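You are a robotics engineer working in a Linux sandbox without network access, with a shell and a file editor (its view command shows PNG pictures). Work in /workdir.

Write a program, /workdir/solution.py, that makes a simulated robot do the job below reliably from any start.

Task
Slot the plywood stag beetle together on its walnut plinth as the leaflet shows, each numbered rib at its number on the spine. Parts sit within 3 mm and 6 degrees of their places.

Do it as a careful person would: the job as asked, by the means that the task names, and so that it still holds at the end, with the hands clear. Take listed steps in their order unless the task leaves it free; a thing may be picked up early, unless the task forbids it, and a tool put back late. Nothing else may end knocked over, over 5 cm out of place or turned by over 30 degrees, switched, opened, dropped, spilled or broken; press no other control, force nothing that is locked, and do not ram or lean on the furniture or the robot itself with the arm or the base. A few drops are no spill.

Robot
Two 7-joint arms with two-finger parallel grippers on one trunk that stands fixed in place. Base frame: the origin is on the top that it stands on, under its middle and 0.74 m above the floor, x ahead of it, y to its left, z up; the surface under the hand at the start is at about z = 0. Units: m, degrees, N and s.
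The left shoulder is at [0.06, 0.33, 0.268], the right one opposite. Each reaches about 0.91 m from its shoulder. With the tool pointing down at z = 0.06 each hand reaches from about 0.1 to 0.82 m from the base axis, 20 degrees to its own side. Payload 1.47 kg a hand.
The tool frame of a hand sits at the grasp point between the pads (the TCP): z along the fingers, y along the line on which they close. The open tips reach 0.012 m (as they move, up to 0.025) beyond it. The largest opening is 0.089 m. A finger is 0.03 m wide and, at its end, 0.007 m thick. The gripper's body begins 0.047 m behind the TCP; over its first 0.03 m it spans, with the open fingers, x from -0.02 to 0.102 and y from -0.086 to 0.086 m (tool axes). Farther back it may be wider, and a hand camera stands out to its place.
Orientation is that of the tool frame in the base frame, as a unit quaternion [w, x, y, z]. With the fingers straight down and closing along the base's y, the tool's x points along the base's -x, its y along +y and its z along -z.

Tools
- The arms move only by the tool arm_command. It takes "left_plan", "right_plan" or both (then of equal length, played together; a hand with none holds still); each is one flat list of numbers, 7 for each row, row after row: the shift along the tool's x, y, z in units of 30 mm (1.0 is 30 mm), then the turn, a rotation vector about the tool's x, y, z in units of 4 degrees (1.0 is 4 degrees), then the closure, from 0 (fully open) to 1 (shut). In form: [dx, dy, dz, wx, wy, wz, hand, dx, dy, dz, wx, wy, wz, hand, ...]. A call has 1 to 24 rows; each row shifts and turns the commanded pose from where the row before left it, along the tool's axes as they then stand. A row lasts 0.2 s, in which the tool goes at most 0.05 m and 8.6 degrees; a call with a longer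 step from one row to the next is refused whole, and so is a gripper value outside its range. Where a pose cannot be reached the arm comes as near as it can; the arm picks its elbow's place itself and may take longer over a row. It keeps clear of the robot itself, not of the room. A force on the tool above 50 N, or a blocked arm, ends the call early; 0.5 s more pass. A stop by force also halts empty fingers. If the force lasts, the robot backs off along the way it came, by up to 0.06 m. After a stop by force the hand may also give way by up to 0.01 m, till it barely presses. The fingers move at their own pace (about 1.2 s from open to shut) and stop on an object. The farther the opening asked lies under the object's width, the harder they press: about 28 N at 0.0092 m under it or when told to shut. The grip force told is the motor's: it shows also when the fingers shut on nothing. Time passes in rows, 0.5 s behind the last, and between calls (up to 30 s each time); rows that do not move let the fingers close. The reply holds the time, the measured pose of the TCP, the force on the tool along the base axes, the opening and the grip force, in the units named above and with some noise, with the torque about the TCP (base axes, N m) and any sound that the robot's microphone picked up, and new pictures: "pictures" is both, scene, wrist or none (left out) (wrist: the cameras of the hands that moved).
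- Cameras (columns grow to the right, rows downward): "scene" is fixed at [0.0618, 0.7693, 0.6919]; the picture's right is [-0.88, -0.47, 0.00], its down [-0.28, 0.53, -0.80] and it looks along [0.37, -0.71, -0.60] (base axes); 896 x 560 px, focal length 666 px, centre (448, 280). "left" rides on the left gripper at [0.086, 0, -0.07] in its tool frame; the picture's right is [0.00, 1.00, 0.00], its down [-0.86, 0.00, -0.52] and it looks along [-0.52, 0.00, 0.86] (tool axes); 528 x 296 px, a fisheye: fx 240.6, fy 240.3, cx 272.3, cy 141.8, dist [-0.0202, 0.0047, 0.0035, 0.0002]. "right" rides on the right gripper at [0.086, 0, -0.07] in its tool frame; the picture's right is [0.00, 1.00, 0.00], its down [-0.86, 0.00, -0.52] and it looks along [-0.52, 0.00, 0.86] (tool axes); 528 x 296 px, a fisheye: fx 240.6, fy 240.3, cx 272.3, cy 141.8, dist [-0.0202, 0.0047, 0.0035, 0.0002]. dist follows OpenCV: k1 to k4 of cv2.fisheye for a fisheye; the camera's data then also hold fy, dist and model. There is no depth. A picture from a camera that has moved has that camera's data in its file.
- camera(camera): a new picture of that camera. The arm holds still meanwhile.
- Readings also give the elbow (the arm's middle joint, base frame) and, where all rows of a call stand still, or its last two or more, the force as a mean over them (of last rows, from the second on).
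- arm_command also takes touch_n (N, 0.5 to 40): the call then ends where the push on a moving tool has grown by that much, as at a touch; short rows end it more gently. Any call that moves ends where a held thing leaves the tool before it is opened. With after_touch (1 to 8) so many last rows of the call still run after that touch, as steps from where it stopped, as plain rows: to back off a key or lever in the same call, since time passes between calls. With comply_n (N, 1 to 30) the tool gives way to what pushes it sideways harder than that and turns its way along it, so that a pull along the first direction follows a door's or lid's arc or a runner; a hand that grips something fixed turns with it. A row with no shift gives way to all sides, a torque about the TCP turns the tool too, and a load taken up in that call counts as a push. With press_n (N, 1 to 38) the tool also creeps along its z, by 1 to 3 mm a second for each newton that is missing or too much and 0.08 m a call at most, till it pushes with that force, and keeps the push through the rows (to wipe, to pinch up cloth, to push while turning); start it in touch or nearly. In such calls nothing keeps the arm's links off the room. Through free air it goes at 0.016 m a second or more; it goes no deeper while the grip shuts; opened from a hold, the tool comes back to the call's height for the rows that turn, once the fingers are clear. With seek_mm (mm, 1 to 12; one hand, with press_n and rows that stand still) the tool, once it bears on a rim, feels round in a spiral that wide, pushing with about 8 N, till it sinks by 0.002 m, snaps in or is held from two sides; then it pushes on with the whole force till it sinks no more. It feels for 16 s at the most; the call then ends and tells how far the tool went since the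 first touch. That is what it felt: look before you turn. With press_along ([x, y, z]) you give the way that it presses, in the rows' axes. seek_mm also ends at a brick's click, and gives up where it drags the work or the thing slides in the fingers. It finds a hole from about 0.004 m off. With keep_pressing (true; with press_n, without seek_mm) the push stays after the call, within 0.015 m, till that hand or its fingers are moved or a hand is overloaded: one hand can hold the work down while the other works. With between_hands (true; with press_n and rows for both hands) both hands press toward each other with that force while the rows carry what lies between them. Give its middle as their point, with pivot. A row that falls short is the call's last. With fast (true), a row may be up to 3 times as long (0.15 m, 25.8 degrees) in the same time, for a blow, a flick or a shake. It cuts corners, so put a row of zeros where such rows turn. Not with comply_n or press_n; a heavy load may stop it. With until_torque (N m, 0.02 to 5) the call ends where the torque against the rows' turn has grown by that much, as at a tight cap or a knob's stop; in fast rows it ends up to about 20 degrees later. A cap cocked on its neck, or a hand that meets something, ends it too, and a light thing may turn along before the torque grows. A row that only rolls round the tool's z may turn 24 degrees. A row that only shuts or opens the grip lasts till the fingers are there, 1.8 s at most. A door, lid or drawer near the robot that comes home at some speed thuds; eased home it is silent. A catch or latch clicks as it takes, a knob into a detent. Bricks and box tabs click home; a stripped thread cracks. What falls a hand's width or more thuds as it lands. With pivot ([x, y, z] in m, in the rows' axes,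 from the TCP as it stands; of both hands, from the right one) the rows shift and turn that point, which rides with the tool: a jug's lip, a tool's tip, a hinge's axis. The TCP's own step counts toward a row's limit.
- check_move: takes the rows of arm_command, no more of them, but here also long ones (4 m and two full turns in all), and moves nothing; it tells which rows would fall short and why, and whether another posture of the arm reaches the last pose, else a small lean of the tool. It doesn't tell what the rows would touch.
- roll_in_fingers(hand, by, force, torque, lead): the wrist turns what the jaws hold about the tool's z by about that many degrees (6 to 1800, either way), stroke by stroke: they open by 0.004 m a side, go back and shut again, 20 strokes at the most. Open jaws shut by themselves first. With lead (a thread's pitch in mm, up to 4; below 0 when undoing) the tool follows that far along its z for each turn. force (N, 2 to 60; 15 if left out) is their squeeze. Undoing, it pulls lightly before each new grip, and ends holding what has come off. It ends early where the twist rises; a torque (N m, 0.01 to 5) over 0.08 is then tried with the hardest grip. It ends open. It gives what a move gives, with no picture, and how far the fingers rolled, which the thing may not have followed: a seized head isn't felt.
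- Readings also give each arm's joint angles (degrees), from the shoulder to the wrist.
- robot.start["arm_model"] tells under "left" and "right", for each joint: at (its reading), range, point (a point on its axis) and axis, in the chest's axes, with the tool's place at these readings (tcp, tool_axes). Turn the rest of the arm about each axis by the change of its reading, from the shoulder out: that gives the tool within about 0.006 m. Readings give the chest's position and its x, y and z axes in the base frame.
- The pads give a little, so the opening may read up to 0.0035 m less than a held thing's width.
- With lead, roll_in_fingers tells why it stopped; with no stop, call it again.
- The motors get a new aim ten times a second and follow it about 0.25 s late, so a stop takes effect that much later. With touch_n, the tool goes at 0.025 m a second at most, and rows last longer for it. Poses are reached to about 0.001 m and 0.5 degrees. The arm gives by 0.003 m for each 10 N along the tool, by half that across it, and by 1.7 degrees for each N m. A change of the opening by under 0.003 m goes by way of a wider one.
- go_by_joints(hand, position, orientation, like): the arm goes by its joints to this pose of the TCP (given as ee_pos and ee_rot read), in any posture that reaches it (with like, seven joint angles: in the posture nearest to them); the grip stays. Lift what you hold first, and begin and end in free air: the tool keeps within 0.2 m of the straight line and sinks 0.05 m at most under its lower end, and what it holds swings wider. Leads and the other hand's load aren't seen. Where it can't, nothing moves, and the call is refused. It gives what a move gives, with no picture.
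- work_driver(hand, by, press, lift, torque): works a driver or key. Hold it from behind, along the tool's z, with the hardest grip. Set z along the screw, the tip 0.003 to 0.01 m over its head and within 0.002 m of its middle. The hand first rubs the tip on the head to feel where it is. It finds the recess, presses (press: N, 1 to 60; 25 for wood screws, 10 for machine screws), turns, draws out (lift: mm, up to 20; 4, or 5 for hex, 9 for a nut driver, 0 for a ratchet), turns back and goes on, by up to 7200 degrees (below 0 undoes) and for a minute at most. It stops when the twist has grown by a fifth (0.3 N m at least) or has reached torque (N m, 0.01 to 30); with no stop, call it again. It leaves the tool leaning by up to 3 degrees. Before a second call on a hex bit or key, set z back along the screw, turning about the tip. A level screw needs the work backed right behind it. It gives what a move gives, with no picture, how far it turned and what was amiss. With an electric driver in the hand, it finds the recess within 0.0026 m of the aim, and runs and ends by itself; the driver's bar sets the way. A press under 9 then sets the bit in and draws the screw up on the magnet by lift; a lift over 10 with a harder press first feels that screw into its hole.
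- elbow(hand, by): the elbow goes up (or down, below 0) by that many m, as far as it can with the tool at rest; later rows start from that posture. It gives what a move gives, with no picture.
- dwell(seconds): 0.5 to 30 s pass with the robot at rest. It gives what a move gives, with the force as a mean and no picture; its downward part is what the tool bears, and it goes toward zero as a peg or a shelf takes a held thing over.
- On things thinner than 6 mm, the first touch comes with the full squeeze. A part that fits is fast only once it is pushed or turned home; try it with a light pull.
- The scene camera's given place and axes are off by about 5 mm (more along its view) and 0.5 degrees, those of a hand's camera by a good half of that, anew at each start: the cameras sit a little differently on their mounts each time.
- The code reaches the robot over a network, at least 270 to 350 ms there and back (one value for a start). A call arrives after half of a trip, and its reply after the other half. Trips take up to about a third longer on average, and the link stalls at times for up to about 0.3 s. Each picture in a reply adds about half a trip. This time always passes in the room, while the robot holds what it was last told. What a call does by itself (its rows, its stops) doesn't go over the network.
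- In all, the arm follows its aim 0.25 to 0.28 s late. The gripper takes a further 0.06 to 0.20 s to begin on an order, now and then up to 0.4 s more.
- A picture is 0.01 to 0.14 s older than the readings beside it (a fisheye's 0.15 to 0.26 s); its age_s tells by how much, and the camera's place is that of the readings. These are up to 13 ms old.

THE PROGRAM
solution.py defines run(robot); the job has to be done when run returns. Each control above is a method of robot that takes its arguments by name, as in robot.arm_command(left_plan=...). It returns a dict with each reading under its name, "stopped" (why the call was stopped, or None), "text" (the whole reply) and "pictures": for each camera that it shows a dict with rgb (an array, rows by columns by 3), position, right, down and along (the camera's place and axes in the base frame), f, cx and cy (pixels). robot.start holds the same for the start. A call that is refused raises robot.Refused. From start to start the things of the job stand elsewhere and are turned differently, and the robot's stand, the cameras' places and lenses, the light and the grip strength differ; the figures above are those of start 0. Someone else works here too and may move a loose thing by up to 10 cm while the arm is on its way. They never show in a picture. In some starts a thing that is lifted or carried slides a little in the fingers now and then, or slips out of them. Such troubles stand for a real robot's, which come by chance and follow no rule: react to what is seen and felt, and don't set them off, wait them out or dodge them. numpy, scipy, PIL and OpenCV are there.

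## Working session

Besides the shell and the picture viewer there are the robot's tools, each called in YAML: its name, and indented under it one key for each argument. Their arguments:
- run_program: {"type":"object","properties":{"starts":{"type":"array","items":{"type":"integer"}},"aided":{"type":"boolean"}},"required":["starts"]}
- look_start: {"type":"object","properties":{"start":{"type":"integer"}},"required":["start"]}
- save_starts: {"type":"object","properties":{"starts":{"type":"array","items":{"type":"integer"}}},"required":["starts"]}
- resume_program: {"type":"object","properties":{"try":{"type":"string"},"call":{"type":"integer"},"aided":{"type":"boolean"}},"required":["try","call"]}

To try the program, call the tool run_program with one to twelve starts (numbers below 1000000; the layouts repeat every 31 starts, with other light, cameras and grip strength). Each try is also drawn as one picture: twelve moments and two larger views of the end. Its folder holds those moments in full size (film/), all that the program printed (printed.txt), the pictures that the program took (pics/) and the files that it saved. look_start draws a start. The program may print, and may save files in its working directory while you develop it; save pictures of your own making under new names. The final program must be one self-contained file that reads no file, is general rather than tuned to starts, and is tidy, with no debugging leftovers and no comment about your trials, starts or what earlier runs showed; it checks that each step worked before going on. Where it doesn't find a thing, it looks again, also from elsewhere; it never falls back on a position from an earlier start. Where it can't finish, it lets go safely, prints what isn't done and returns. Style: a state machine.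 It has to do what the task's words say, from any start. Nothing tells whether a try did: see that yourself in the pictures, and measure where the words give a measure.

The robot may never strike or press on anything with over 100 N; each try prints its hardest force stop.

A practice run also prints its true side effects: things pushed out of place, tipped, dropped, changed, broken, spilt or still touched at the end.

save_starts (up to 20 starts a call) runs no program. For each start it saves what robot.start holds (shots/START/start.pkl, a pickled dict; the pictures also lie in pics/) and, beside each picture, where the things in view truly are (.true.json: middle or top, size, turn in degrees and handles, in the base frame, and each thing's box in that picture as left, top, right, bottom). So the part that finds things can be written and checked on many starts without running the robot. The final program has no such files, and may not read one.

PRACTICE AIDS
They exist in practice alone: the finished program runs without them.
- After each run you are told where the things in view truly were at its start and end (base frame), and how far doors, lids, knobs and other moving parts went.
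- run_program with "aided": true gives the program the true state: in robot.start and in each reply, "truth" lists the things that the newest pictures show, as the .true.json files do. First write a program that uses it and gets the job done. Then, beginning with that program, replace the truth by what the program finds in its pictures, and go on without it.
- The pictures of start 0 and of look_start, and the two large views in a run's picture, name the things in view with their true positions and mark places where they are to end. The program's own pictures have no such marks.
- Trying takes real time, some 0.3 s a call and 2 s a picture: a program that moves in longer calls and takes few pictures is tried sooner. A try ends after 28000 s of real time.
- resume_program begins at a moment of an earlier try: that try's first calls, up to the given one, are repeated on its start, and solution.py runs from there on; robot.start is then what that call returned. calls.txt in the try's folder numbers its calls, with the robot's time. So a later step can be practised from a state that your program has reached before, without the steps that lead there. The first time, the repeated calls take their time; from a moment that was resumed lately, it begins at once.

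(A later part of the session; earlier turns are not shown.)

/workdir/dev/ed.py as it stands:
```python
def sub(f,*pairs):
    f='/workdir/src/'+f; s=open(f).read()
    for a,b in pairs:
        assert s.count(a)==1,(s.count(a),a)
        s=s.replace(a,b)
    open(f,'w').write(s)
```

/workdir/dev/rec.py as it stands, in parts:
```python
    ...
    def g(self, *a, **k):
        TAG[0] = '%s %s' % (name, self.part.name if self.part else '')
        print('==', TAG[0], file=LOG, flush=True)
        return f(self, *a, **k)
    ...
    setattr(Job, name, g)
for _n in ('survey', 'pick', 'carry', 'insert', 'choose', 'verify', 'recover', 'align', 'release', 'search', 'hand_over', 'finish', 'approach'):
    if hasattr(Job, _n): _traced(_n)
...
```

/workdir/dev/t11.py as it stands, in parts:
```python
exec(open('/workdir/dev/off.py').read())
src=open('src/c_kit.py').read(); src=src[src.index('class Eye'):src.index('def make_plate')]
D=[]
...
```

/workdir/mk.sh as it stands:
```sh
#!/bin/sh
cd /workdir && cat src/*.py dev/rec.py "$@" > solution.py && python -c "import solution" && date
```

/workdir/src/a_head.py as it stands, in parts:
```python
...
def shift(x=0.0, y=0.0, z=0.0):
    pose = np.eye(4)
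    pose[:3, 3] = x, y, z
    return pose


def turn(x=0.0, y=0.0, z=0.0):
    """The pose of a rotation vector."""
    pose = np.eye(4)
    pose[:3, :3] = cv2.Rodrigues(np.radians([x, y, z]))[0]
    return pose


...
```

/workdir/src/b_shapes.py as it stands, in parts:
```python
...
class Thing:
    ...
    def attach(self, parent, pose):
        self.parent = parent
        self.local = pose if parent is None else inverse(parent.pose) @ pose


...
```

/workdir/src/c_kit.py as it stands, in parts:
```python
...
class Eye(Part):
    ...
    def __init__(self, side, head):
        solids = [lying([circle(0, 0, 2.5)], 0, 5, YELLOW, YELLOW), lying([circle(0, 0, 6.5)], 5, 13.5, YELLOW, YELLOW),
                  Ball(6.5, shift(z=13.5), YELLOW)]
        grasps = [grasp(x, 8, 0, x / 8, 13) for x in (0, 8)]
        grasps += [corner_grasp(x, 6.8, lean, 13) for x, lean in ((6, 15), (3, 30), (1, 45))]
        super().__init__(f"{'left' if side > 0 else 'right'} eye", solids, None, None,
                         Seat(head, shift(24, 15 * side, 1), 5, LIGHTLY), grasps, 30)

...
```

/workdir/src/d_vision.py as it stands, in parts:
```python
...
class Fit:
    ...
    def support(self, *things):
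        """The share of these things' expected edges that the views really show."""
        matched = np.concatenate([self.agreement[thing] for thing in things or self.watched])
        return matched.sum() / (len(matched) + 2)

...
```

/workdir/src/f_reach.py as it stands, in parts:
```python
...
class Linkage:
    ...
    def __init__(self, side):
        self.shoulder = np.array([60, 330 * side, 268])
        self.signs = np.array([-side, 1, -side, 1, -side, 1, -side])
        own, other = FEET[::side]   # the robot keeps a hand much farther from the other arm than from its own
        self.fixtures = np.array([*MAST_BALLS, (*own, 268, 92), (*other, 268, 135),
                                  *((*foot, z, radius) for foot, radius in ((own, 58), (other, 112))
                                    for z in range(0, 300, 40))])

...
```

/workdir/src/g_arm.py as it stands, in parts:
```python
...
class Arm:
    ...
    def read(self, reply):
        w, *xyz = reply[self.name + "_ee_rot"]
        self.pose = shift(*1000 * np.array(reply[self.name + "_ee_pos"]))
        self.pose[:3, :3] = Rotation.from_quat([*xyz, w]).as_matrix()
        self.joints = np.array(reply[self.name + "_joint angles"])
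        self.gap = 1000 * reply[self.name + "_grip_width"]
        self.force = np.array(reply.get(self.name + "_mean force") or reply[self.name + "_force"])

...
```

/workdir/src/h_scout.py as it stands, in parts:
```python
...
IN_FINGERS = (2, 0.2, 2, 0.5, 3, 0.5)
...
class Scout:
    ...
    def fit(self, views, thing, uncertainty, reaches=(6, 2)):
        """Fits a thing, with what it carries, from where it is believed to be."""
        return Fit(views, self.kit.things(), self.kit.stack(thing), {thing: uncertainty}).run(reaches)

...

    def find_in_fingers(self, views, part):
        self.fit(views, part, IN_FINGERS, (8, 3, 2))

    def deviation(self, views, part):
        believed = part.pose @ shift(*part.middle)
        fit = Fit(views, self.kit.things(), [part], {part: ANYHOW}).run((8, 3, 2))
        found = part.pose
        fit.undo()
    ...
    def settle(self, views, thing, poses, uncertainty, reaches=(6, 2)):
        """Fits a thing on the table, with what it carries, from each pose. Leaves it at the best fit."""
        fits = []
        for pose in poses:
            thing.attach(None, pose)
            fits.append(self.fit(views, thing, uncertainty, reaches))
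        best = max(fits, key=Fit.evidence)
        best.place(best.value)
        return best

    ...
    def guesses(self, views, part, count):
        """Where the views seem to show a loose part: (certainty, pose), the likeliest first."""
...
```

run_program:
  starts: [0]
  aided: true

```text
start 0: the program ran to its end; ended at 78 s after 44 calls; force stops 0; side effects: none; picture: runs/018_start0/film.png
truly, at the start (base frame, m): walnut plinth middle [0.31, -0.072, 0.012], turned -91.0 degrees; wide leg arch middle [0.461, 0.227, 0.036], turned -93.0 degrees; medium leg arch middle [0.471, 0.353, 0.035], turned -93.0 degrees; narrow leg arch middle [0.421, 0.229, 0.035], turned -93.0 degrees; shell rib middle [0.301, 0.361, 0.022], turned -93.0 degrees; shell rib middle [0.301, 0.235, 0.026], turned -93.0 degrees; shell rib middle [0.369, 0.358, 0.03], turned -93.0 degrees; shell rib middle [0.437, 0.355, 0.032], turned -93.0 degrees; shell rib middle [0.381, 0.231, 0.033], turned -93.0 degrees; shell rib middle [0.403, 0.356, 0.032], turned -93.0 degrees; chest rib middle [0.341, 0.233, 0.028], turned -93.0 degrees; chest rib middle [0.335, 0.359, 0.026], turned -93.0 degrees; neck piece middle [0.189, 0.055, 0.012], turned 28.0 degrees; feeler piece middle [0.261, 0.237, 0.023], turned -93.0 degrees; spine piece middle [0.465, -0.379, 0.042], turned -81.0 degrees; wing rail middle [0.411, -0.323, 0.026], turned -81.0 degrees
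truly, at the end (base frame, m): walnut plinth middle [0.31, -0.072, 0.012], turned -91.0 degrees; wide leg arch middle [0.461, 0.227, 0.036], turned -93.0 degrees; medium leg arch middle [0.471, 0.353, 0.035], turned -93.0 degrees; narrow leg arch middle [0.421, 0.229, 0.035], turned -93.0 degrees; shell rib middle [0.301, 0.361, 0.022], turned -93.0 degrees; shell rib middle [0.301, 0.235, 0.026], turned -93.0 degrees; shell rib middle [0.369, 0.358, 0.03], turned -93.0 degrees; shell rib middle [0.437, 0.355, 0.032], turned -93.0 degrees; shell rib middle [0.381, 0.231, 0.033], turned -93.0 degrees; shell rib middle [0.403, 0.356, 0.032], turned -93.0 degrees; chest rib middle [0.341, 0.233, 0.028], turned -93.0 degrees; chest rib middle [0.335, 0.359, 0.026], turned -93.0 degrees; neck piece middle [0.189, 0.055, 0.012], turned 28.0 degrees; feeler piece middle [0.261, 0.237, 0.023], turned -93.0 degrees; spine piece middle [0.465, -0.379, 0.042], turned -81.0 degrees; wing rail middle [0.411, -0.323, 0.026], turned -81.0 degrees
(84, 180, 1) left hand would fall short: row 18, 19, 20, 21, 22, 23, 24 (row 18: the arm would meet the robot's body; short by 0.004 m and 0.0 degrees; no clear posture reaches the last pose from here; it does with the tool turned by [-17.0, -25.0, 0.0] degrees about the b
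   False [119.3   0.5  34.9] 110.0 [ -36.  -23.  -45.  173.  145.  -29. -127.] [-0.2  0.   0.8] model -28
(84, 90, 1) left hand would fall short: row 12, 13, 14, 15, 16, 17, 18, 19, 20, 21, 22, 23, 24 (row 12: the arm would meet the robot's body; short by 0.003 m and 0.0 degrees; no clear posture reaches the last pose from here)
   False [148.3   0.2  34.9] 140.0 [-38. -14. -50. 165. 155. -25. 125.] [-0.9 -0.8 -0.1] model 1
(20, 10, 1) left hand would fall short: row 8, 9, 10, 11, 12, 13, 14, 15, 16, 17, 18, 19, 20, 21, 22, 23, 24 (row 8: the arm would meet the robot's body; short by 0.004 m and 0.0 degrees; no clear posture reaches the last pose from here)
   False [172.3  -0.5  35.1] 160.0 [-26.  -9. -66. 160. 160. -25.  38.] [ 0.   0.6 -0.2] model 4
(20, 180, 0) left hand would fall short: row 7, 9, 10, 11, 13, 15, 16, 17, 18, 19, 20, 21, 22, 23, 24 (row 7: joint 4 at its end (1 is at the shoulder); short by 0.005 m and 0.0 degrees; no clear posture reaches the last pose from here; it does with the tool turned by [-17
   True [173.3  -0.3  35.3] 170.0 [ -56. -107.  -90.  181.  -90.  107.   46.] [-0.2  0.5  0. ] model -29
```

```bash
cd /workdir
cat > /tmp/e.py <<'EOF'
exec(open('/workdir/dev/ed.py').read())
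sub('f_reach.py',('(*own, 268, 92)','(*own, 268, 72)'))
sub('c_kit.py',('for x in (0, 8)]','for x in (0, 7, 10.5)]'),('grasps, 30)','grasps, 20)'))
sub('h_scout.py',
('''    def find_in_fingers(self, views, part):
        self.fit(views, part, IN_FINGERS, (8, 3, 2))
''','''    def find_in_fingers(self, views, part):
        """Fits a held part; where it has slid too far for that, from a range of guesses."""
        slides = [shift(x, 0, 15 + z) @ turn(y=angle) @ shift(z=-15) @ part.local
                  for x in (0, -6, 6) for z in (0, 6) for angle in (0, -12, 12)]
        if self.fit(views, part, IN_FINGERS, (8, 3, 2)).support() < 0.62:
            self.settle(views, part, slides, IN_FINGERS, (8, 3, 2))
'''),
('''        """Fits a thing on the table, with what it carries, from each pose. Leaves it at the best fit."""
        fits = []
        for pose in poses:
            thing.attach(None, pose)
''','''        """Fits a thing, with what it carries, from each pose on its carrier. Leaves it at the best fit."""
        fits = []
        for pose in poses:
            thing.local = pose
'''))
s=open('/workdir/dev/rec.py').read()
s=s.replace("'finish', 'approach')","'finish', 'approach', 'grip', 'review', 'give_up')")
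open('/workdir/dev/rec.py','w').write(s)
EOF
python /tmp/e.py; export OMP_NUM_THREADS=1 OPENBLAS_NUM_THREADS=1; (timeout 200 python dev/sim.py 0 2 10 > /tmp/a.txt 2>&1 & timeout 200 python dev/sim.py 20 17 25 26 > /tmp/b.txt 2>&1; wait); cat /tmp/a.txt /tmp/b.txt | uniq; ./mk.sh
```

```text
start 0
  stand right eye right rack of the spine [50.  5.]
  stand title plate right rack of the ribs [63. 58.]
The beetle is complete.
  sim 1011 s, 121 swings, cpu 127
start 2
  no watcher left wing rail
  hard title plate left 8 [  12.  -16.   14.  167. -160.  -20.  144.]
The beetle is complete.
  sim 941 s, 109 swings, cpu 14
start 10
The beetle is complete.
  sim 971 s, 122 swings, cpu 19
start 20
Trouble: the neck is out of reach
Not done: neck, left wing rail, right wing rail, head, left eye, right eye, title plate, feeler
  sim 1052 s, 206 swings, cpu 143
start 17
  no watcher spine
The beetle is complete.
  sim 908 s, 104 swings, cpu 18
start 25
The beetle is complete.
  sim 992 s, 120 swings, cpu 27
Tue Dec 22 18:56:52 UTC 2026
```

run_program:
  starts: [0,1,2,3,4,5,8,9,10,11,12,13]
  aided: true

```text
start 0: the program ran to its end; ended at 1009 s after 390 calls; force stops 0; side effects: beetle eye2 is still touched; picture: runs/019_start0/film.png
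truly, at the start (base frame, m): walnut plinth middle [0.31, -0.072, 0.012], turned -91.0 degrees; wide leg arch middle [0.461, 0.227, 0.036], turned -93.0 degrees; medium leg arch middle [0.471, 0.353, 0.035], turned -93.0 degrees; narrow leg arch middle [0.421, 0.229, 0.035], turned -93.0 degrees; shell rib middle [0.301, 0.361, 0.022], turned -93.0 degrees; shell rib middle [0.301, 0.235, 0.026], turned -93.0 degrees; shell rib middle [0.369, 0.358, 0.03], turned -93.0 degrees; shell rib middle [0.437, 0.355, 0.032], turned -93.0 degrees; shell rib middle [0.381, 0.231, 0.033], turned -93.0 degrees; shell rib middle [0.403, 0.356, 0.032], turned -93.0 degrees; chest rib middle [0.341, 0.233, 0.028], turned -93.0 degrees; chest rib middle [0.335, 0.359, 0.026], turned -93.0 degrees; neck piece middle [0.189, 0.055, 0.012], turned 28.0 degrees; feeler piece middle [0.261, 0.237, 0.023], turned -93.0 degrees; spine piece middle [0.465, -0.379, 0.042], turned -81.0 degrees; wing rail middle [0.411, -0.323, 0.026], turned -81.0 degrees
truly, at the end (base frame, m): walnut plinth middle [0.31, -0.072, 0.012], turned -91.0 degrees; wide leg arch middle [0.311, 0.0, 0.042], turned -1.0 degrees; medium leg arch middle [0.31, -0.066, 0.041], turned -1.0 degrees; narrow leg arch middle [0.309, -0.137, 0.041], turned 179.0 degrees; shell rib middle [0.312, 0.033, 0.088], turned -1.0 degrees; shell rib middle [0.311, 0.011, 0.092], turned 179.0 degrees; shell rib middle [0.311, -0.011, 0.095], turned -1.0 degrees; shell rib middle [0.311, -0.033, 0.097], turned 179.0 degrees; shell rib middle [0.31, -0.055, 0.098], turned 179.0 degrees; shell rib middle [0.31, -0.077, 0.097], turned 179.0 degrees; chest rib middle [0.309, -0.103, 0.094], turned 2.0 degrees; chest rib middle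 [0.309, -0.125, 0.092], turned 180.0 degrees; neck piece middle [0.308, -0.149, 0.08], turned 0.0 degrees; feeler piece middle [0.26, 0.236, 0.023], turned -92.0 degrees; spine piece middle [0.31, -0.076, 0.082], turned -91.0 degrees; wing rail middle [0.331, -0.022, 0.108], turned -91.0 degrees
Trouble: the right eye cannot be put anywhere
Trouble: the right eye cannot be put anywhere
Trouble: the right eye cannot be put anywhere
Trouble: the right eye cannot be put anywhere
Trouble: the right eye cannot be put anywhere
Trouble: the right eye cannot be put anywhere
Trouble: the right eye cannot be put anywhere
Trouble: the right eye cannot be put anywhere
Trouble: the right eye cannot be put anywhere
Trouble: the right eye cannot be put anywhere
Not done: head, left eye, right eye, title plate, feeler

start 1: the program ran to its end; ended at 1119 s after 487 calls; force stops 0; side effects: none; picture: runs/019_start1/film.png
truly, at the start (base frame, m): walnut plinth middle [0.318, 0.172, 0.012], turned -66.0 degrees; wide leg arch middle [0.461, 0.422, 0.036], turned -90.0 degrees; medium leg arch middle [0.465, 0.548, 0.035], turned -90.0 degrees; narrow leg arch middle [0.421, 0.422, 0.035], turned -90.0 degrees; shell rib middle [0.295, 0.548, 0.022], turned -90.0 degrees; shell rib middle [0.301, 0.422, 0.026], turned -90.0 degrees; shell rib middle [0.363, 0.548, 0.03], turned -90.0 degrees; shell rib middle [0.431, 0.548, 0.032], turned -90.0 degrees; shell rib middle [0.381, 0.422, 0.033], turned -90.0 degrees; shell rib middle [0.397, 0.548, 0.032], turned -90.0 degrees; chest rib middle [0.341, 0.422, 0.028], turned -90.0 degrees; chest rib middle [0.329, 0.548, 0.026], turned -90.0 degrees; neck piece middle [0.602, 0.431, 0.012], turned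 167.0 degrees; feeler piece middle [0.261, 0.422, 0.023], turned -90.0 degrees; spine piece middle [0.463, -0.157, 0.042], turned -90.0 degrees; wing rail middle [0.418, -0.093, 0.026], turned -90.0 degrees
truly, at the end (base frame, m): walnut plinth middle [0.318, 0.172, 0.012], turned -66.0 degrees; wide leg arch middle [0.289, 0.237, 0.042], turned 24.0 degrees; medium leg arch middle [0.315, 0.177, 0.041], turned 24.0 degrees; narrow leg arch middle [0.344, 0.112, 0.041], turned -156.0 degrees; shell rib middle [0.275, 0.268, 0.088], turned 26.0 degrees; shell rib middle [0.284, 0.248, 0.092], turned -157.0 degrees; shell rib middle [0.293, 0.227, 0.095], turned -157.0 degrees; shell rib middle [0.302, 0.207, 0.097], turned 23.0 degrees; shell rib middle [0.311, 0.187, 0.098], turned -157.0 degrees; shell rib middle [0.32, 0.167, 0.097], turned -156.0 degrees; chest rib middle [0.33, 0.143, 0.094], turned 21.0 degrees; chest rib middle [0.339, 0.123, 0.092], turned -158.0 degrees; neck piece middle [0.349, 0.101, 0.08], turned -156.0 degrees; feeler piece middle [0.359, 0.079, 0.115], turned 24.0 degrees; spine piece middle [0.32, 0.167, 0.082], turned -66.0 degrees; wing rail middle [0.316, 0.225, 0.108], turned -66.0 degrees
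The beetle is complete.

start 2: the program ran to its end; ended at 1672 s after 889 calls; force stops 0; side effects: beetle plate is still touched; picture: runs/019_start2/film.png
truly, at the start (base frame, m): walnut plinth middle [0.249, 0.167, 0.012], turned -133.0 degrees; wide leg arch middle [0.474, 0.421, 0.036], turned -89.0 degrees; medium leg arch middle [0.475, 0.547, 0.035], turned -89.0 degrees; narrow leg arch middle [0.434, 0.42, 0.035], turned -89.0 degrees; shell rib middle [0.306, 0.543, 0.022], turned -89.0 degrees; shell rib middle [0.314, 0.417, 0.026], turned -89.0 degrees; shell rib middle [0.374, 0.544, 0.03], turned -89.0 degrees; shell rib middle [0.442, 0.546, 0.032], turned -89.0 degrees; shell rib middle [0.394, 0.419, 0.033], turned -89.0 degrees; shell rib middle [0.408, 0.545, 0.032], turned -89.0 degrees; chest rib middle [0.354, 0.418, 0.028], turned -89.0 degrees; chest rib middle [0.34, 0.544, 0.026], turned -89.0 degrees; neck piece middle [0.17, 0.579, 0.012], turned 49.0 degrees; feeler piece middle [0.274, 0.416, 0.023], turned -89.0 degrees; spine piece middle [0.47, -0.154, 0.042], turned -83.0 degrees; wing rail middle [0.417, -0.097, 0.026], turned -83.0 degrees
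truly, at the end (base frame, m): walnut plinth middle [0.249, 0.167, 0.012], turned -133.0 degrees; wide leg arch middle [0.298, 0.22, 0.042], turned 137.0 degrees; medium leg arch middle [0.253, 0.172, 0.041], turned -43.0 degrees; narrow leg arch middle [0.204, 0.12, 0.041], turned 137.0 degrees; shell rib middle [0.321, 0.244, 0.088], turned -43.0 degrees; shell rib middle [0.306, 0.228, 0.092], turned 136.0 degrees; shell rib middle [0.291, 0.212, 0.095], turned 136.0 degrees; shell rib middle [0.275, 0.196, 0.097], turned -44.0 degrees; shell rib middle [0.26, 0.18, 0.098], turned 136.0 degrees; shell rib middle [0.245, 0.164, 0.097], turned 140.0 degrees; chest rib middle [0.228, 0.145, 0.094], turned 134.0 degrees; chest rib middle [0.212, 0.129, 0.092], turned -41.0 degrees; feeler piece middle [0.274, 0.416, 0.023], turned -89.0 degrees; spine piece middle [0.246, 0.164, 0.082], turned -133.0 degrees; wing rail middle [0.298, 0.19, 0.108], turned 47.0 degrees; wing rail middle [0.269, 0.218, 0.108], turned -133.0 degrees
Trouble: the left eye is not to be seen
Trouble: the narrow leg arch does not go in
Trouble: the left arm finds no clear way
Trouble: the left arm finds no clear way
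  no watcher title plate
Trouble: the left arm finds no clear way
Trouble: the left arm finds no clear way
Trouble: the left arm finds no clear way
Trouble: the left arm finds no clear way
Trouble: the left arm finds no clear way
Trouble: the left arm finds no clear way
Trouble: the left arm finds no clear way
Trouble: the left arm finds no clear way
Not done: title plate, feeler

start 3: the program ran to its end; ended at 1226 s after 534 calls; force stops 0; side effects: none; picture: runs/019_start3/film.png
truly, at the start (base frame, m): walnut plinth middle [0.279, 0.205, 0.012], turned -157.0 degrees; wide leg arch middle [0.466, 0.418, 0.036], turned -93.0 degrees; medium leg arch middle [0.476, 0.544, 0.035], turned -93.0 degrees; narrow leg arch middle [0.426, 0.42, 0.035], turned -93.0 degrees; shell rib middle [0.306, 0.551, 0.022], turned -93.0 degrees; shell rib middle [0.306, 0.425, 0.026], turned -93.0 degrees; shell rib middle [0.374, 0.548, 0.03], turned -93.0 degrees; shell rib middle [0.442, 0.545, 0.032], turned -93.0 degrees; shell rib middle [0.386, 0.421, 0.033], turned -93.0 degrees; shell rib middle [0.408, 0.547, 0.032], turned -93.0 degrees; chest rib middle [0.346, 0.423, 0.028], turned -93.0 degrees; chest rib middle [0.34, 0.55, 0.026], turned -93.0 degrees; neck piece middle [0.389, 0.633, 0.012], turned -35.0 degrees; feeler piece middle [0.266, 0.427, 0.023], turned -93.0 degrees; spine piece middle [0.45, -0.154, 0.042], turned -92.0 degrees; wing rail middle [0.407, -0.089, 0.026], turned -92.0 degrees
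truly, at the end (base frame, m): walnut plinth middle [0.279, 0.205, 0.012], turned -157.0 degrees; wide leg arch middle [0.345, 0.233, 0.042], turned 113.0 degrees; medium leg arch middle [0.284, 0.207, 0.041], turned 113.0 degrees; narrow leg arch middle [0.219, 0.179, 0.041], turned 113.0 degrees; shell rib middle [0.375, 0.246, 0.088], turned 113.0 degrees; shell rib middle [0.355, 0.237, 0.092], turned -66.0 degrees; shell rib middle [0.335, 0.229, 0.095], turned 114.0 degrees; shell rib middle [0.314, 0.22, 0.097], turned 114.0 degrees; shell rib middle [0.294, 0.211, 0.098], turned -65.0 degrees; shell rib middle [0.274, 0.202, 0.097], turned -67.0 degrees; chest rib middle [0.25, 0.192, 0.094], turned 116.0 degrees; chest rib middle [0.23, 0.183, 0.092], turned -67.0 degrees; feeler piece middle [0.186, 0.164, 0.115], turned 115.0 degrees; spine piece middle [0.274, 0.203, 0.082], turned -157.0 degrees; wing rail middle [0.333, 0.206, 0.108], turned -157.0 degrees; wing rail middle [0.316, 0.242, 0.108], turned -157.0 degrees
Trouble: the title plate does not go in
The beetle is complete.

start 4: the program ran to its end; ended at 1301 s after 565 calls; force stops 0; side effects: none; picture: runs/019_start4/film.png
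truly, at the start (base frame, m): walnut plinth middle [0.293, -0.083, 0.012], turned -30.0 degrees; wide leg arch middle [0.461, 0.122, 0.036], turned -90.0 degrees; medium leg arch middle [0.465, 0.248, 0.035], turned -90.0 degrees; narrow leg arch middle [0.421, 0.122, 0.035], turned -90.0 degrees; shell rib middle [0.295, 0.248, 0.022], turned -90.0 degrees; shell rib middle [0.301, 0.122, 0.026], turned -90.0 degrees; shell rib middle [0.363, 0.248, 0.03], turned -90.0 degrees; shell rib middle [0.431, 0.248, 0.032], turned -90.0 degrees; shell rib middle [0.381, 0.122, 0.033], turned -90.0 degrees; shell rib middle [0.397, 0.248, 0.032], turned -90.0 degrees; chest rib middle [0.341, 0.122, 0.028], turned -90.0 degrees; chest rib middle [0.329, 0.248, 0.026], turned -90.0 degrees; neck piece middle [0.522, 0.232, 0.012], turned -175.0 degrees; feeler piece middle [0.261, 0.122, 0.023], turned -90.0 degrees; spine piece middle [0.474, -0.451, 0.042], turned -89.0 degrees; wing rail middle [0.428, -0.388, 0.026], turned -89.0 degrees
truly, at the end (base frame, m): walnut plinth middle [0.293, -0.083, 0.012], turned -30.0 degrees; wide leg arch middle [0.231, -0.047, 0.042], turned -120.0 degrees; medium leg arch middle [0.288, -0.08, 0.041], turned 60.0 degrees; narrow leg arch middle [0.349, -0.116, 0.041], turned 60.0 degrees; shell rib middle [0.203, -0.03, 0.088], turned -122.0 degrees; shell rib middle [0.222, -0.042, 0.092], turned 59.0 degrees; shell rib middle [0.241, -0.053, 0.095], turned -121.0 degrees; shell rib middle [0.26, -0.064, 0.097], turned 59.0 degrees; shell rib middle [0.279, -0.075, 0.098], turned 59.0 degrees; shell rib middle [0.298, -0.086, 0.097], turned -120.0 degrees; chest rib middle [0.32, -0.099, 0.094], turned -123.0 degrees;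 chest rib middle [0.339, -0.11, 0.092], turned -121.0 degrees; neck piece middle [0.36, -0.122, 0.08], turned 60.0 degrees; feeler piece middle [0.38, -0.134, 0.115], turned 61.0 degrees; spine piece middle [0.297, -0.086, 0.082], turned -30.0 degrees; wing rail middle [0.26, -0.041, 0.108], turned -30.0 degrees
Trouble: the neck is not to be seen
Trouble: the rib 3 does not go in
The beetle is complete.

start 5: the program ran to its end; ended at 1369 s after 598 calls; force stops 0; side effects: none; picture: runs/019_start5/film.png
truly, at the start (base frame, m): walnut plinth middle [0.374, -0.088, 0.012], turned 172.0 degrees; wide leg arch middle [0.456, 0.126, 0.036], turned -96.0 degrees; medium leg arch middle [0.473, 0.251, 0.035], turned -96.0 degrees; narrow leg arch middle [0.416, 0.131, 0.035], turned -96.0 degrees; shell rib middle [0.304, 0.269, 0.022], turned -96.0 degrees; shell rib middle [0.296, 0.143, 0.026], turned -96.0 degrees; shell rib middle [0.371, 0.262, 0.03], turned -96.0 degrees; shell rib middle [0.439, 0.255, 0.032], turned -96.0 degrees; shell rib middle [0.376, 0.135, 0.033], turned -96.0 degrees; shell rib middle [0.405, 0.258, 0.032], turned -96.0 degrees; chest rib middle [0.336, 0.139, 0.028], turned -96.0 degrees; chest rib middle [0.337, 0.265, 0.026], turned -96.0 degrees; neck piece middle [0.211, -0.11, 0.012], turned -55.0 degrees; feeler piece middle [0.257, 0.147, 0.023], turned -96.0 degrees; spine piece middle [0.428, -0.452, 0.042], turned -83.0 degrees; wing rail middle [0.375, -0.394, 0.026], turned -83.0 degrees
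truly, at the end (base frame, m): walnut plinth middle [0.374, -0.088, 0.012], turned 172.0 degrees; wide leg arch middle [0.445, -0.097, 0.042], turned -98.0 degrees; medium leg arch middle [0.38, -0.089, 0.041], turned -98.0 degrees; narrow leg arch middle [0.309, -0.08, 0.041], turned -98.0 degrees; shell rib middle [0.478, -0.102, 0.088], turned -95.0 degrees; shell rib middle [0.456, -0.099, 0.092], turned -97.0 degrees; shell rib middle [0.435, -0.096, 0.095], turned -97.0 degrees; shell rib middle [0.413, -0.093, 0.097], turned 83.0 degrees; shell rib middle [0.391, -0.09, 0.098], turned 83.0 degrees; shell rib middle [0.369, -0.088, 0.097], turned -97.0 degrees; chest rib middle [0.343, -0.084, 0.094], turned 80.0 degrees; chest rib middle [0.321, -0.081, 0.092], turned 80.0 degrees; neck piece middle [0.298, -0.078, 0.08], turned 83.0 degrees; feeler piece middle [0.274, -0.075, 0.115], turned -96.0 degrees; spine piece middle [0.369, -0.088, 0.082], turned 173.0 degrees; wing rail middle [0.421, -0.114, 0.108], turned 173.0 degrees
Trouble: the medium leg arch does not go in
Trouble: the right eye does not go in
Trouble: the title plate does not go in
The beetle is complete.

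start 8: the program ran to its end; ended at 1207 s after 526 calls; force stops 0; side effects: none; picture: runs/019_start8/film.png
truly, at the start (base frame, m): walnut plinth middle [0.246, 0.159, 0.012], turned -164.0 degrees; wide leg arch middle [0.461, 0.422, 0.036], turned -90.0 degrees; medium leg arch middle [0.465, 0.548, 0.035], turned -90.0 degrees; narrow leg arch middle [0.421, 0.422, 0.035], turned -90.0 degrees; shell rib middle [0.295, 0.548, 0.022], turned -90.0 degrees; shell rib middle [0.301, 0.422, 0.026], turned -90.0 degrees; shell rib middle [0.363, 0.548, 0.03], turned -90.0 degrees; shell rib middle [0.431, 0.548, 0.032], turned -90.0 degrees; shell rib middle [0.381, 0.422, 0.033], turned -90.0 degrees; shell rib middle [0.397, 0.548, 0.032], turned -90.0 degrees; chest rib middle [0.341, 0.422, 0.028], turned -90.0 degrees; chest rib middle [0.329, 0.548, 0.026], turned -90.0 degrees; neck piece middle [0.532, 0.439, 0.012], turned -11.0 degrees; feeler piece middle [0.261, 0.422, 0.023], turned -90.0 degrees; spine piece middle [0.473, -0.152, 0.042], turned -94.0 degrees; wing rail middle [0.433, -0.085, 0.026], turned -94.0 degrees
truly, at the end (base frame, m): walnut plinth middle [0.246, 0.159, 0.012], turned -164.0 degrees; wide leg arch middle [0.315, 0.179, 0.042], turned -74.0 degrees; medium leg arch middle [0.252, 0.16, 0.041], turned -74.0 degrees; narrow leg arch middle [0.184, 0.14, 0.041], turned -74.0 degrees; shell rib middle [0.347, 0.188, 0.088], turned 106.0 degrees; shell rib middle [0.326, 0.182, 0.092], turned 107.0 degrees; shell rib middle [0.305, 0.175, 0.095], turned 107.0 degrees; shell rib middle [0.284, 0.169, 0.097], turned -74.0 degrees; shell rib middle [0.263, 0.163, 0.098], turned -73.0 degrees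; shell rib middle [0.242, 0.157, 0.097], turned 106.0 degrees; chest rib middle [0.216, 0.15, 0.094], turned 109.0 degrees; chest rib middle [0.195, 0.144, 0.092], turned -72.0 degrees; feeler piece middle [0.149, 0.13, 0.115], turned 106.0 degrees; spine piece middle [0.242, 0.157, 0.082], turned -164.0 degrees; wing rail middle [0.3, 0.153, 0.108], turned -164.0 degrees; wing rail middle [0.288, 0.192, 0.108], turned -164.0 degrees
Trouble: the wide leg arch does not go in
  no watcher neck
Trouble: the neck does not go in
  no watcher neck
The beetle is complete.

start 9: the program ran to its end; ended at 1709 s after 739 calls; force stops 0; side effects: none; picture: runs/019_start9/film.png
truly, at the start (base frame, m): walnut plinth middle [0.27, -0.086, 0.012], turned 156.0 degrees; wide leg arch middle [0.461, 0.122, 0.036], turned -90.0 degrees; medium leg arch middle [0.465, 0.248, 0.035], turned -90.0 degrees; narrow leg arch middle [0.421, 0.122, 0.035], turned -90.0 degrees; shell rib middle [0.295, 0.248, 0.022], turned -90.0 degrees; shell rib middle [0.301, 0.122, 0.026], turned -90.0 degrees; shell rib middle [0.363, 0.248, 0.03], turned -90.0 degrees; shell rib middle [0.431, 0.248, 0.032], turned -90.0 degrees; shell rib middle [0.381, 0.122, 0.033], turned -90.0 degrees; shell rib middle [0.397, 0.248, 0.032], turned -90.0 degrees; chest rib middle [0.341, 0.122, 0.028], turned -90.0 degrees; chest rib middle [0.329, 0.248, 0.026], turned -90.0 degrees; neck piece middle [0.185, 0.119, 0.012], turned -136.0 degrees; feeler piece middle [0.261, 0.122, 0.023], turned -90.0 degrees; spine piece middle [0.421, -0.453, 0.042], turned -86.0 degrees; wing rail middle [0.371, -0.393, 0.026], turned -86.0 degrees
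truly, at the end (base frame, m): walnut plinth middle [0.268, -0.086, 0.012], turned 156.0 degrees; wide leg arch middle [0.334, -0.114, 0.042], turned 66.0 degrees; medium leg arch middle [0.273, -0.088, 0.041], turned 66.0 degrees; narrow leg arch middle [0.208, -0.059, 0.041], turned 66.0 degrees; shell rib middle [0.364, -0.128, 0.088], turned -113.0 degrees; shell rib middle [0.344, -0.119, 0.092], turned 66.0 degrees; shell rib middle [0.324, -0.11, 0.095], turned -113.0 degrees; shell rib middle [0.304, -0.101, 0.097], turned -113.0 degrees; shell rib middle [0.284, -0.092, 0.098], turned 67.0 degrees; shell rib middle [0.263, -0.084, 0.097], turned -114.0 degrees; chest rib middle [0.239, -0.073, 0.094], turned -112.0 degrees; chest rib middle [0.219, -0.064, 0.092], turned -113.0 degrees; neck piece middle [0.197, -0.055, 0.08], turned 66.0 degrees; feeler piece middle [0.261, 0.122, 0.023], turned -90.0 degrees; spine piece middle [0.264, -0.084, 0.082], turned 156.0 degrees; wing rail middle [0.306, -0.124, 0.108], turned 156.0 degrees
Trouble: the neck is not to be seen
Trouble: the narrow leg arch does not go in
Trouble: the rib 1 does not go in
Trouble: the head does not go in
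Trouble: the head does not go in
Trouble: the head does not go in
Trouble: the left eye was not gripped
Trouble: the left eye is not where it was
Trouble: the left eye is not to be seen
Trouble: the left eye is not to be seen
Trouble: the left eye was not gripped
Trouble: the left eye is not where it was
Trouble: the left eye is not to be seen
Trouble: the left eye was not gripped
Trouble: the left eye is not where it was
Trouble: the left eye is not to be seen
Not done: left eye, right eye, title plate, feeler

start 10: the program ran to its end; ended at 1059 s after 752 calls; force stops 0; side effects: beetle neck is still touched; picture: runs/019_start10/film.png
truly, at the start (base frame, m): walnut plinth middle [0.204, 0.148, 0.012], turned -163.0 degrees; wide leg arch middle [0.477, 0.464, 0.036], turned -89.0 degrees; medium leg arch middle [0.48, 0.591, 0.035], turned -89.0 degrees; narrow leg arch middle [0.437, 0.464, 0.035], turned -89.0 degrees; shell rib middle [0.31, 0.589, 0.022], turned -89.0 degrees; shell rib middle [0.317, 0.463, 0.026], turned -89.0 degrees; shell rib middle [0.378, 0.589, 0.03], turned -89.0 degrees; shell rib middle [0.446, 0.59, 0.032], turned -89.0 degrees; shell rib middle [0.397, 0.464, 0.033], turned -89.0 degrees; shell rib middle [0.412, 0.59, 0.032], turned -89.0 degrees; chest rib middle [0.357, 0.463, 0.028], turned -89.0 degrees; chest rib middle [0.344, 0.589, 0.026], turned -89.0 degrees; neck piece middle [0.186, 0.418, 0.012], turned -60.0 degrees; feeler piece middle [0.277, 0.462, 0.023], turned -89.0 degrees; spine piece middle [0.463, -0.157, 0.042], turned -90.0 degrees; wing rail middle [0.418, -0.093, 0.026], turned -90.0 degrees
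truly, at the end (base frame, m): walnut plinth middle [0.204, 0.148, 0.012], turned -163.0 degrees; wide leg arch middle [0.273, 0.168, 0.042], turned 107.0 degrees; medium leg arch middle [0.21, 0.149, 0.041], turned -74.0 degrees; narrow leg arch middle [0.142, 0.129, 0.041], turned 106.0 degrees; shell rib middle [0.305, 0.177, 0.088], turned -72.0 degrees; shell rib middle [0.284, 0.171, 0.092], turned 108.0 degrees; shell rib middle [0.262, 0.165, 0.095], turned 109.0 degrees; shell rib middle [0.241, 0.158, 0.097], turned -71.0 degrees; shell rib middle [0.22, 0.152, 0.098], turned -72.0 degrees; shell rib middle [0.199, 0.146, 0.097], turned 106.0 degrees; chest rib middle [0.174, 0.139, 0.094], turned 109.0 degrees; chest rib middle [0.153, 0.133, 0.092], turned 106.0 degrees; neck piece middle [0.55, 0.234, 0.404], turned -157.0 degrees; feeler piece middle [0.276, 0.463, 0.023], turned -89.0 degrees; spine piece middle [0.2, 0.146, 0.082], turned -164.0 degrees; wing rail middle [0.418, -0.093, 0.026], turned -90.0 degrees
Trouble: the wide leg arch does not go in
Trouble: the left arm finds no clear way
Trouble: the left arm finds no clear way
Trouble: the left arm finds no clear way
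Trouble: the left arm finds no clear way
Trouble: the left arm finds no clear way
Trouble: the left arm finds no clear way
Trouble: the left arm finds no clear way
Trouble: the left arm finds no clear way
Trouble: the left arm finds no clear way
Trouble: the left arm finds no clear way
Trouble: the left arm finds no clear way
Not done: neck, left wing rail, right wing rail, head, left eye, right eye, title plate, feeler

start 11: the program ran to its end; ended at 617 s after 229 calls; force stops 0; side effects: none; picture: runs/019_start11/film.png
truly, at the start (base frame, m): walnut plinth middle [0.258, 0.239, 0.012], turned 12.0 degrees; wide leg arch middle [0.411, 0.53, 0.036], turned -90.0 degrees; medium leg arch middle [0.416, 0.656, 0.035], turned -90.0 degrees; narrow leg arch middle [0.371, 0.53, 0.035], turned -90.0 degrees; shell rib middle [0.246, 0.657, 0.022], turned -90.0 degrees; shell rib middle [0.251, 0.531, 0.026], turned -90.0 degrees; shell rib middle [0.314, 0.657, 0.03], turned -90.0 degrees; shell rib middle [0.382, 0.656, 0.032], turned -90.0 degrees; shell rib middle [0.331, 0.531, 0.033], turned -90.0 degrees; shell rib middle [0.348, 0.657, 0.032], turned -90.0 degrees; chest rib middle [0.291, 0.531, 0.028], turned -90.0 degrees; chest rib middle [0.28, 0.657, 0.026], turned -90.0 degrees; neck piece middle [0.068, 0.505, 0.012], turned -163.0 degrees; feeler piece middle [0.211, 0.531, 0.023], turned -90.0 degrees; spine piece middle [0.382, -0.112, 0.042], turned -91.0 degrees; wing rail middle [0.338, -0.048, 0.026], turned -91.0 degrees
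truly, at the end (base frame, m): walnut plinth middle [0.258, 0.239, 0.012], turned 12.0 degrees; wide leg arch middle [0.411, 0.53, 0.036], turned -90.0 degrees; medium leg arch middle [0.416, 0.656, 0.035], turned -90.0 degrees; narrow leg arch middle [0.371, 0.53, 0.035], turned -90.0 degrees; shell rib middle [0.246, 0.657, 0.022], turned -90.0 degrees; shell rib middle [0.251, 0.531, 0.026], turned -90.0 degrees; shell rib middle [0.314, 0.657, 0.03], turned -90.0 degrees; shell rib middle [0.382, 0.656, 0.032], turned -90.0 degrees; shell rib middle [0.331, 0.531, 0.033], turned -90.0 degrees; shell rib middle [0.348, 0.657, 0.032], turned -90.0 degrees; chest rib middle [0.291, 0.531, 0.028], turned -90.0 degrees; chest rib middle [0.28, 0.657, 0.026], turned -90.0 degrees; neck piece middle [0.068, 0.505, 0.012], turned -163.0 degrees; feeler piece middle [0.211, 0.531, 0.023], turned -90.0 degrees; spine piece middle [0.382, -0.112, 0.042], turned -91.0 degrees; wing rail middle [0.338, -0.048, 0.026], turned -91.0 degrees
Trouble: the left eye is not to be seen
Trouble: the left eye is not to be seen
Trouble: the left eye is not to be seen
Trouble: the left eye is not to be seen
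Trouble: the left eye is not to be seen
Trouble: the left eye is not to be seen
Trouble: the left eye is not to be seen
Trouble: the left eye is not to be seen
Trouble: the left eye is not to be seen
Trouble: the left eye is not to be seen
Not done: wide leg arch, medium leg arch, narrow leg arch, spine, rib 1, rib 2, rib 3, rib 4, rib 5, rib 6, rib 7, rib 8, neck, left wing rail, right wing rail, head, left eye, right eye, title plate, feeler

start 12: the program ran to its end; ended at 1435 s after 677 calls; force stops 0; side effects: none; picture: runs/019_start12/film.png
truly, at the start (base frame, m): walnut plinth middle [0.298, 0.214, 0.012], turned 17.0 degrees; wide leg arch middle [0.465, 0.484, 0.036], turned -95.0 degrees; medium leg arch middle [0.479, 0.609, 0.035], turned -95.0 degrees; narrow leg arch middle [0.425, 0.487, 0.035], turned -95.0 degrees; shell rib middle [0.31, 0.623, 0.022], turned -95.0 degrees; shell rib middle [0.306, 0.497, 0.026], turned -95.0 degrees; shell rib middle [0.378, 0.617, 0.03], turned -95.0 degrees; shell rib middle [0.445, 0.612, 0.032], turned -95.0 degrees; shell rib middle [0.386, 0.49, 0.033], turned -95.0 degrees; shell rib middle [0.412, 0.615, 0.032], turned -95.0 degrees; chest rib middle [0.346, 0.493, 0.028], turned -95.0 degrees; chest rib middle [0.344, 0.62, 0.026], turned -95.0 degrees; neck piece middle [0.304, 0.369, 0.012], turned 16.0 degrees; feeler piece middle [0.266, 0.5, 0.023], turned -95.0 degrees; spine piece middle [0.474, -0.134, 0.042], turned -92.0 degrees; wing rail middle [0.431, -0.069, 0.026], turned -92.0 degrees
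truly, at the end (base frame, m): walnut plinth middle [0.298, 0.214, 0.012], turned 17.0 degrees; wide leg arch middle [0.229, 0.193, 0.042], turned 107.0 degrees; medium leg arch middle [0.293, 0.213, 0.041], turned 107.0 degrees; narrow leg arch middle [0.36, 0.233, 0.041], turned 107.0 degrees; shell rib middle [0.198, 0.184, 0.088], turned 107.0 degrees; shell rib middle [0.219, 0.19, 0.092], turned 107.0 degrees; shell rib middle [0.24, 0.196, 0.095], turned 108.0 degrees; shell rib middle [0.261, 0.203, 0.097], turned -72.0 degrees; shell rib middle [0.282, 0.209, 0.098], turned -72.0 degrees; shell rib middle [0.303, 0.216, 0.097], turned 107.0 degrees; chest rib middle [0.328, 0.223, 0.094], turned 104.0 degrees; chest rib middle [0.349, 0.23, 0.092], turned 107.0 degrees; neck piece middle [0.372, 0.237, 0.08], turned -73.0 degrees; feeler piece middle [0.395, 0.244, 0.115], turned -73.0 degrees; spine piece middle [0.303, 0.216, 0.082], turned 17.0 degrees; wing rail middle [0.244, 0.219, 0.108], turned -163.0 degrees
Trouble: the narrow leg arch does not go in
Trouble: the rib 4 does not go in
Trouble: the left arm finds no clear way
Trouble: the rib 4 does not go in
Trouble: the title plate does not go in
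Trouble: the title plate does not go in
The beetle is complete.

start 13: the program ran to its end; ended at 870 s after 339 calls; force stops 0; side effects: beetle neck is still touched; picture: runs/019_start13/film.png
truly, at the start (base frame, m): walnut plinth middle [0.339, -0.101, 0.012], turned -155.0 degrees; wide leg arch middle [0.466, 0.176, 0.036], turned -90.0 degrees; medium leg arch middle [0.47, 0.302, 0.035], turned -90.0 degrees; narrow leg arch middle [0.426, 0.176, 0.035], turned -90.0 degrees; shell rib middle [0.3, 0.302, 0.022], turned -90.0 degrees; shell rib middle [0.306, 0.176, 0.026], turned -90.0 degrees; shell rib middle [0.368, 0.302, 0.03], turned -90.0 degrees; shell rib middle [0.436, 0.302, 0.032], turned -90.0 degrees; shell rib middle [0.386, 0.176, 0.033], turned -90.0 degrees; shell rib middle [0.402, 0.302, 0.032], turned -90.0 degrees; chest rib middle [0.346, 0.176, 0.028], turned -90.0 degrees; chest rib middle [0.334, 0.302, 0.026], turned -90.0 degrees; neck piece middle [0.191, 0.199, 0.012], turned -160.0 degrees; feeler piece middle [0.266, 0.176, 0.023], turned -90.0 degrees; spine piece middle [0.463, -0.456, 0.042], turned -90.0 degrees; wing rail middle [0.418, -0.393, 0.026], turned -90.0 degrees
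truly, at the end (base frame, m): walnut plinth middle [0.339, -0.101, 0.012], turned -155.0 degrees; wide leg arch middle [0.404, -0.07, 0.042], turned 115.0 degrees; medium leg arch middle [0.344, -0.098, 0.041], turned -65.0 degrees; narrow leg arch middle [0.28, -0.128, 0.041], turned -65.0 degrees; shell rib middle [0.434, -0.056, 0.088], turned 116.0 degrees; shell rib middle [0.414, -0.066, 0.092], turned 114.0 degrees; shell rib middle [0.394, -0.075, 0.095], turned -62.0 degrees; shell rib middle [0.374, -0.084, 0.097], turned -62.0 degrees; shell rib middle [0.354, -0.094, 0.098], turned -68.0 degrees; shell rib middle [0.334, -0.103, 0.097], turned 116.0 degrees; chest rib middle [0.311, -0.114, 0.094], turned -62.0 degrees; chest rib middle [0.291, -0.123, 0.092], turned -64.0 degrees; neck piece middle [0.286, -0.556, 0.303], turned -45.0 degrees; feeler piece middle [0.267, 0.177, 0.023], turned -90.0 degrees; spine piece middle [0.335, -0.103, 0.082], turned -155.0 degrees; wing rail middle [0.418, -0.393, 0.026], turned -90.0 degrees
Trouble: the plinth is not where it was
Trouble: the plinth is not where it was
Trouble: the neck cannot be put anywhere
Trouble: the neck cannot be put anywhere
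Trouble: the neck cannot be put anywhere
Trouble: the neck cannot be put anywhere
Trouble: the neck cannot be put anywhere
Trouble: the neck cannot be put anywhere
Trouble: the neck cannot be put anywhere
Trouble: the neck cannot be put anywhere
Not done: neck, left wing rail, right wing rail, head, left eye, right eye, title plate, feeler
```

```bash
cd /workdir; ls runs/019_start13; du -sh runs/019_start13; df -h /workdir | tail -1; echo; grep -h REFUSED runs/019_*/log.txt | cut -c1-150 | sed 's/{.*//' | sort | uniq -c; echo; for s in 0 1 2 3 4 5 8 9 10 12 13; do awk -v s=$s '/^==/{st=$0} /fit v/ && st ~ /align/ {last=$0} /^== (insert|carry)/{ if (prev ~ /align/ && $2=="carry") print s, prev, last } /^==/{prev=$0}' runs/019_start$s/log.txt; done | tr -s ' ' | cut -c1-200
```

```text
calls.txt
film
film.png
log.txt
pics
printed.txt
solution.py
views.pkl
70M	runs/019_start13
/dev/vda        252G  3.4G   78G   5% /

    554    REFUSED go_by_joints it found no way there; nothing moved 

0 == align right eye fit v95 0.50 | right eye [ 0.5 0. 0.3 0. 0. -0. ] | right eye 8/14
2 == align rib 8 fit v85 0.53 | rib 8 [-0.9 0. -0.3 0. 0.7 -0. ] | rib 8 27/49
2 == align rib 8 fit v87 0.61 | rib 8 [ 0.6 -0. 0.4 0. -1.1 0. ] | rib 8 35/55
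4 == align left eye fit v116 0.47 | left eye [ 0.2 -0. 0.2 -0. -0.1 -0. ] | left eye 7/13
5 == align right eye fit v107 0.56 | right eye [ 0.4 0. 0.2 -0. -0.1 0. ] | right eye 9/14
9 == align wide leg arch fit v36 0.97 | wide leg arch [-2. 0. -6.7 -0.2 -0.1 -0.4] | wide leg arch 167/171
9 == align rib 1 fit v60 0.47 | rib 1 [-0.9 -0.1 -2.5 -0.1 1.6 -0.2] | rib 1 34/71
9 == align rib 1 fit v62 0.51 | rib 1 [ 0.6 -0. 0.8 0. -1.9 -0.1] | rib 1 30/57
9 == align rib 1 fit v64 0.46 | rib 1 [ 0.9 -0.1 -0.8 0. -1.3 -0.1] | rib 1 36/76
9 == align rib 1 fit v68 0.62 | rib 1 [ 0.3 0. -1.2 0. 0.8 0.1] | rib 1 37/58
9 == align rib 2 fit v75 0.35 | rib 2 [-2.6 -0. -0.8 -0. 1.9 -0.1] | rib 2 37/105
12 == align narrow leg arch fit v32 0.96 | narrow leg arch [ 0.7 0. -4.6 0.2 -0.6 -0.2] | narrow leg arch 120/123
12 == align rib 4 fit v59 0.50 | rib 4 [ 1.2 -0. -0. -0. -0.8 0.1] | rib 4 23/44
12 == align rib 4 fit v63 0.72 | rib 4 [-2.4 0.1 -1.8 0. 1.9 -0.4] | rib 4 39/52
13 == align neck fit v96 0.61 | neck [ 1.2 0.1 -2.1 -0.1 -0.2 -0.1] | neck 35/55
```

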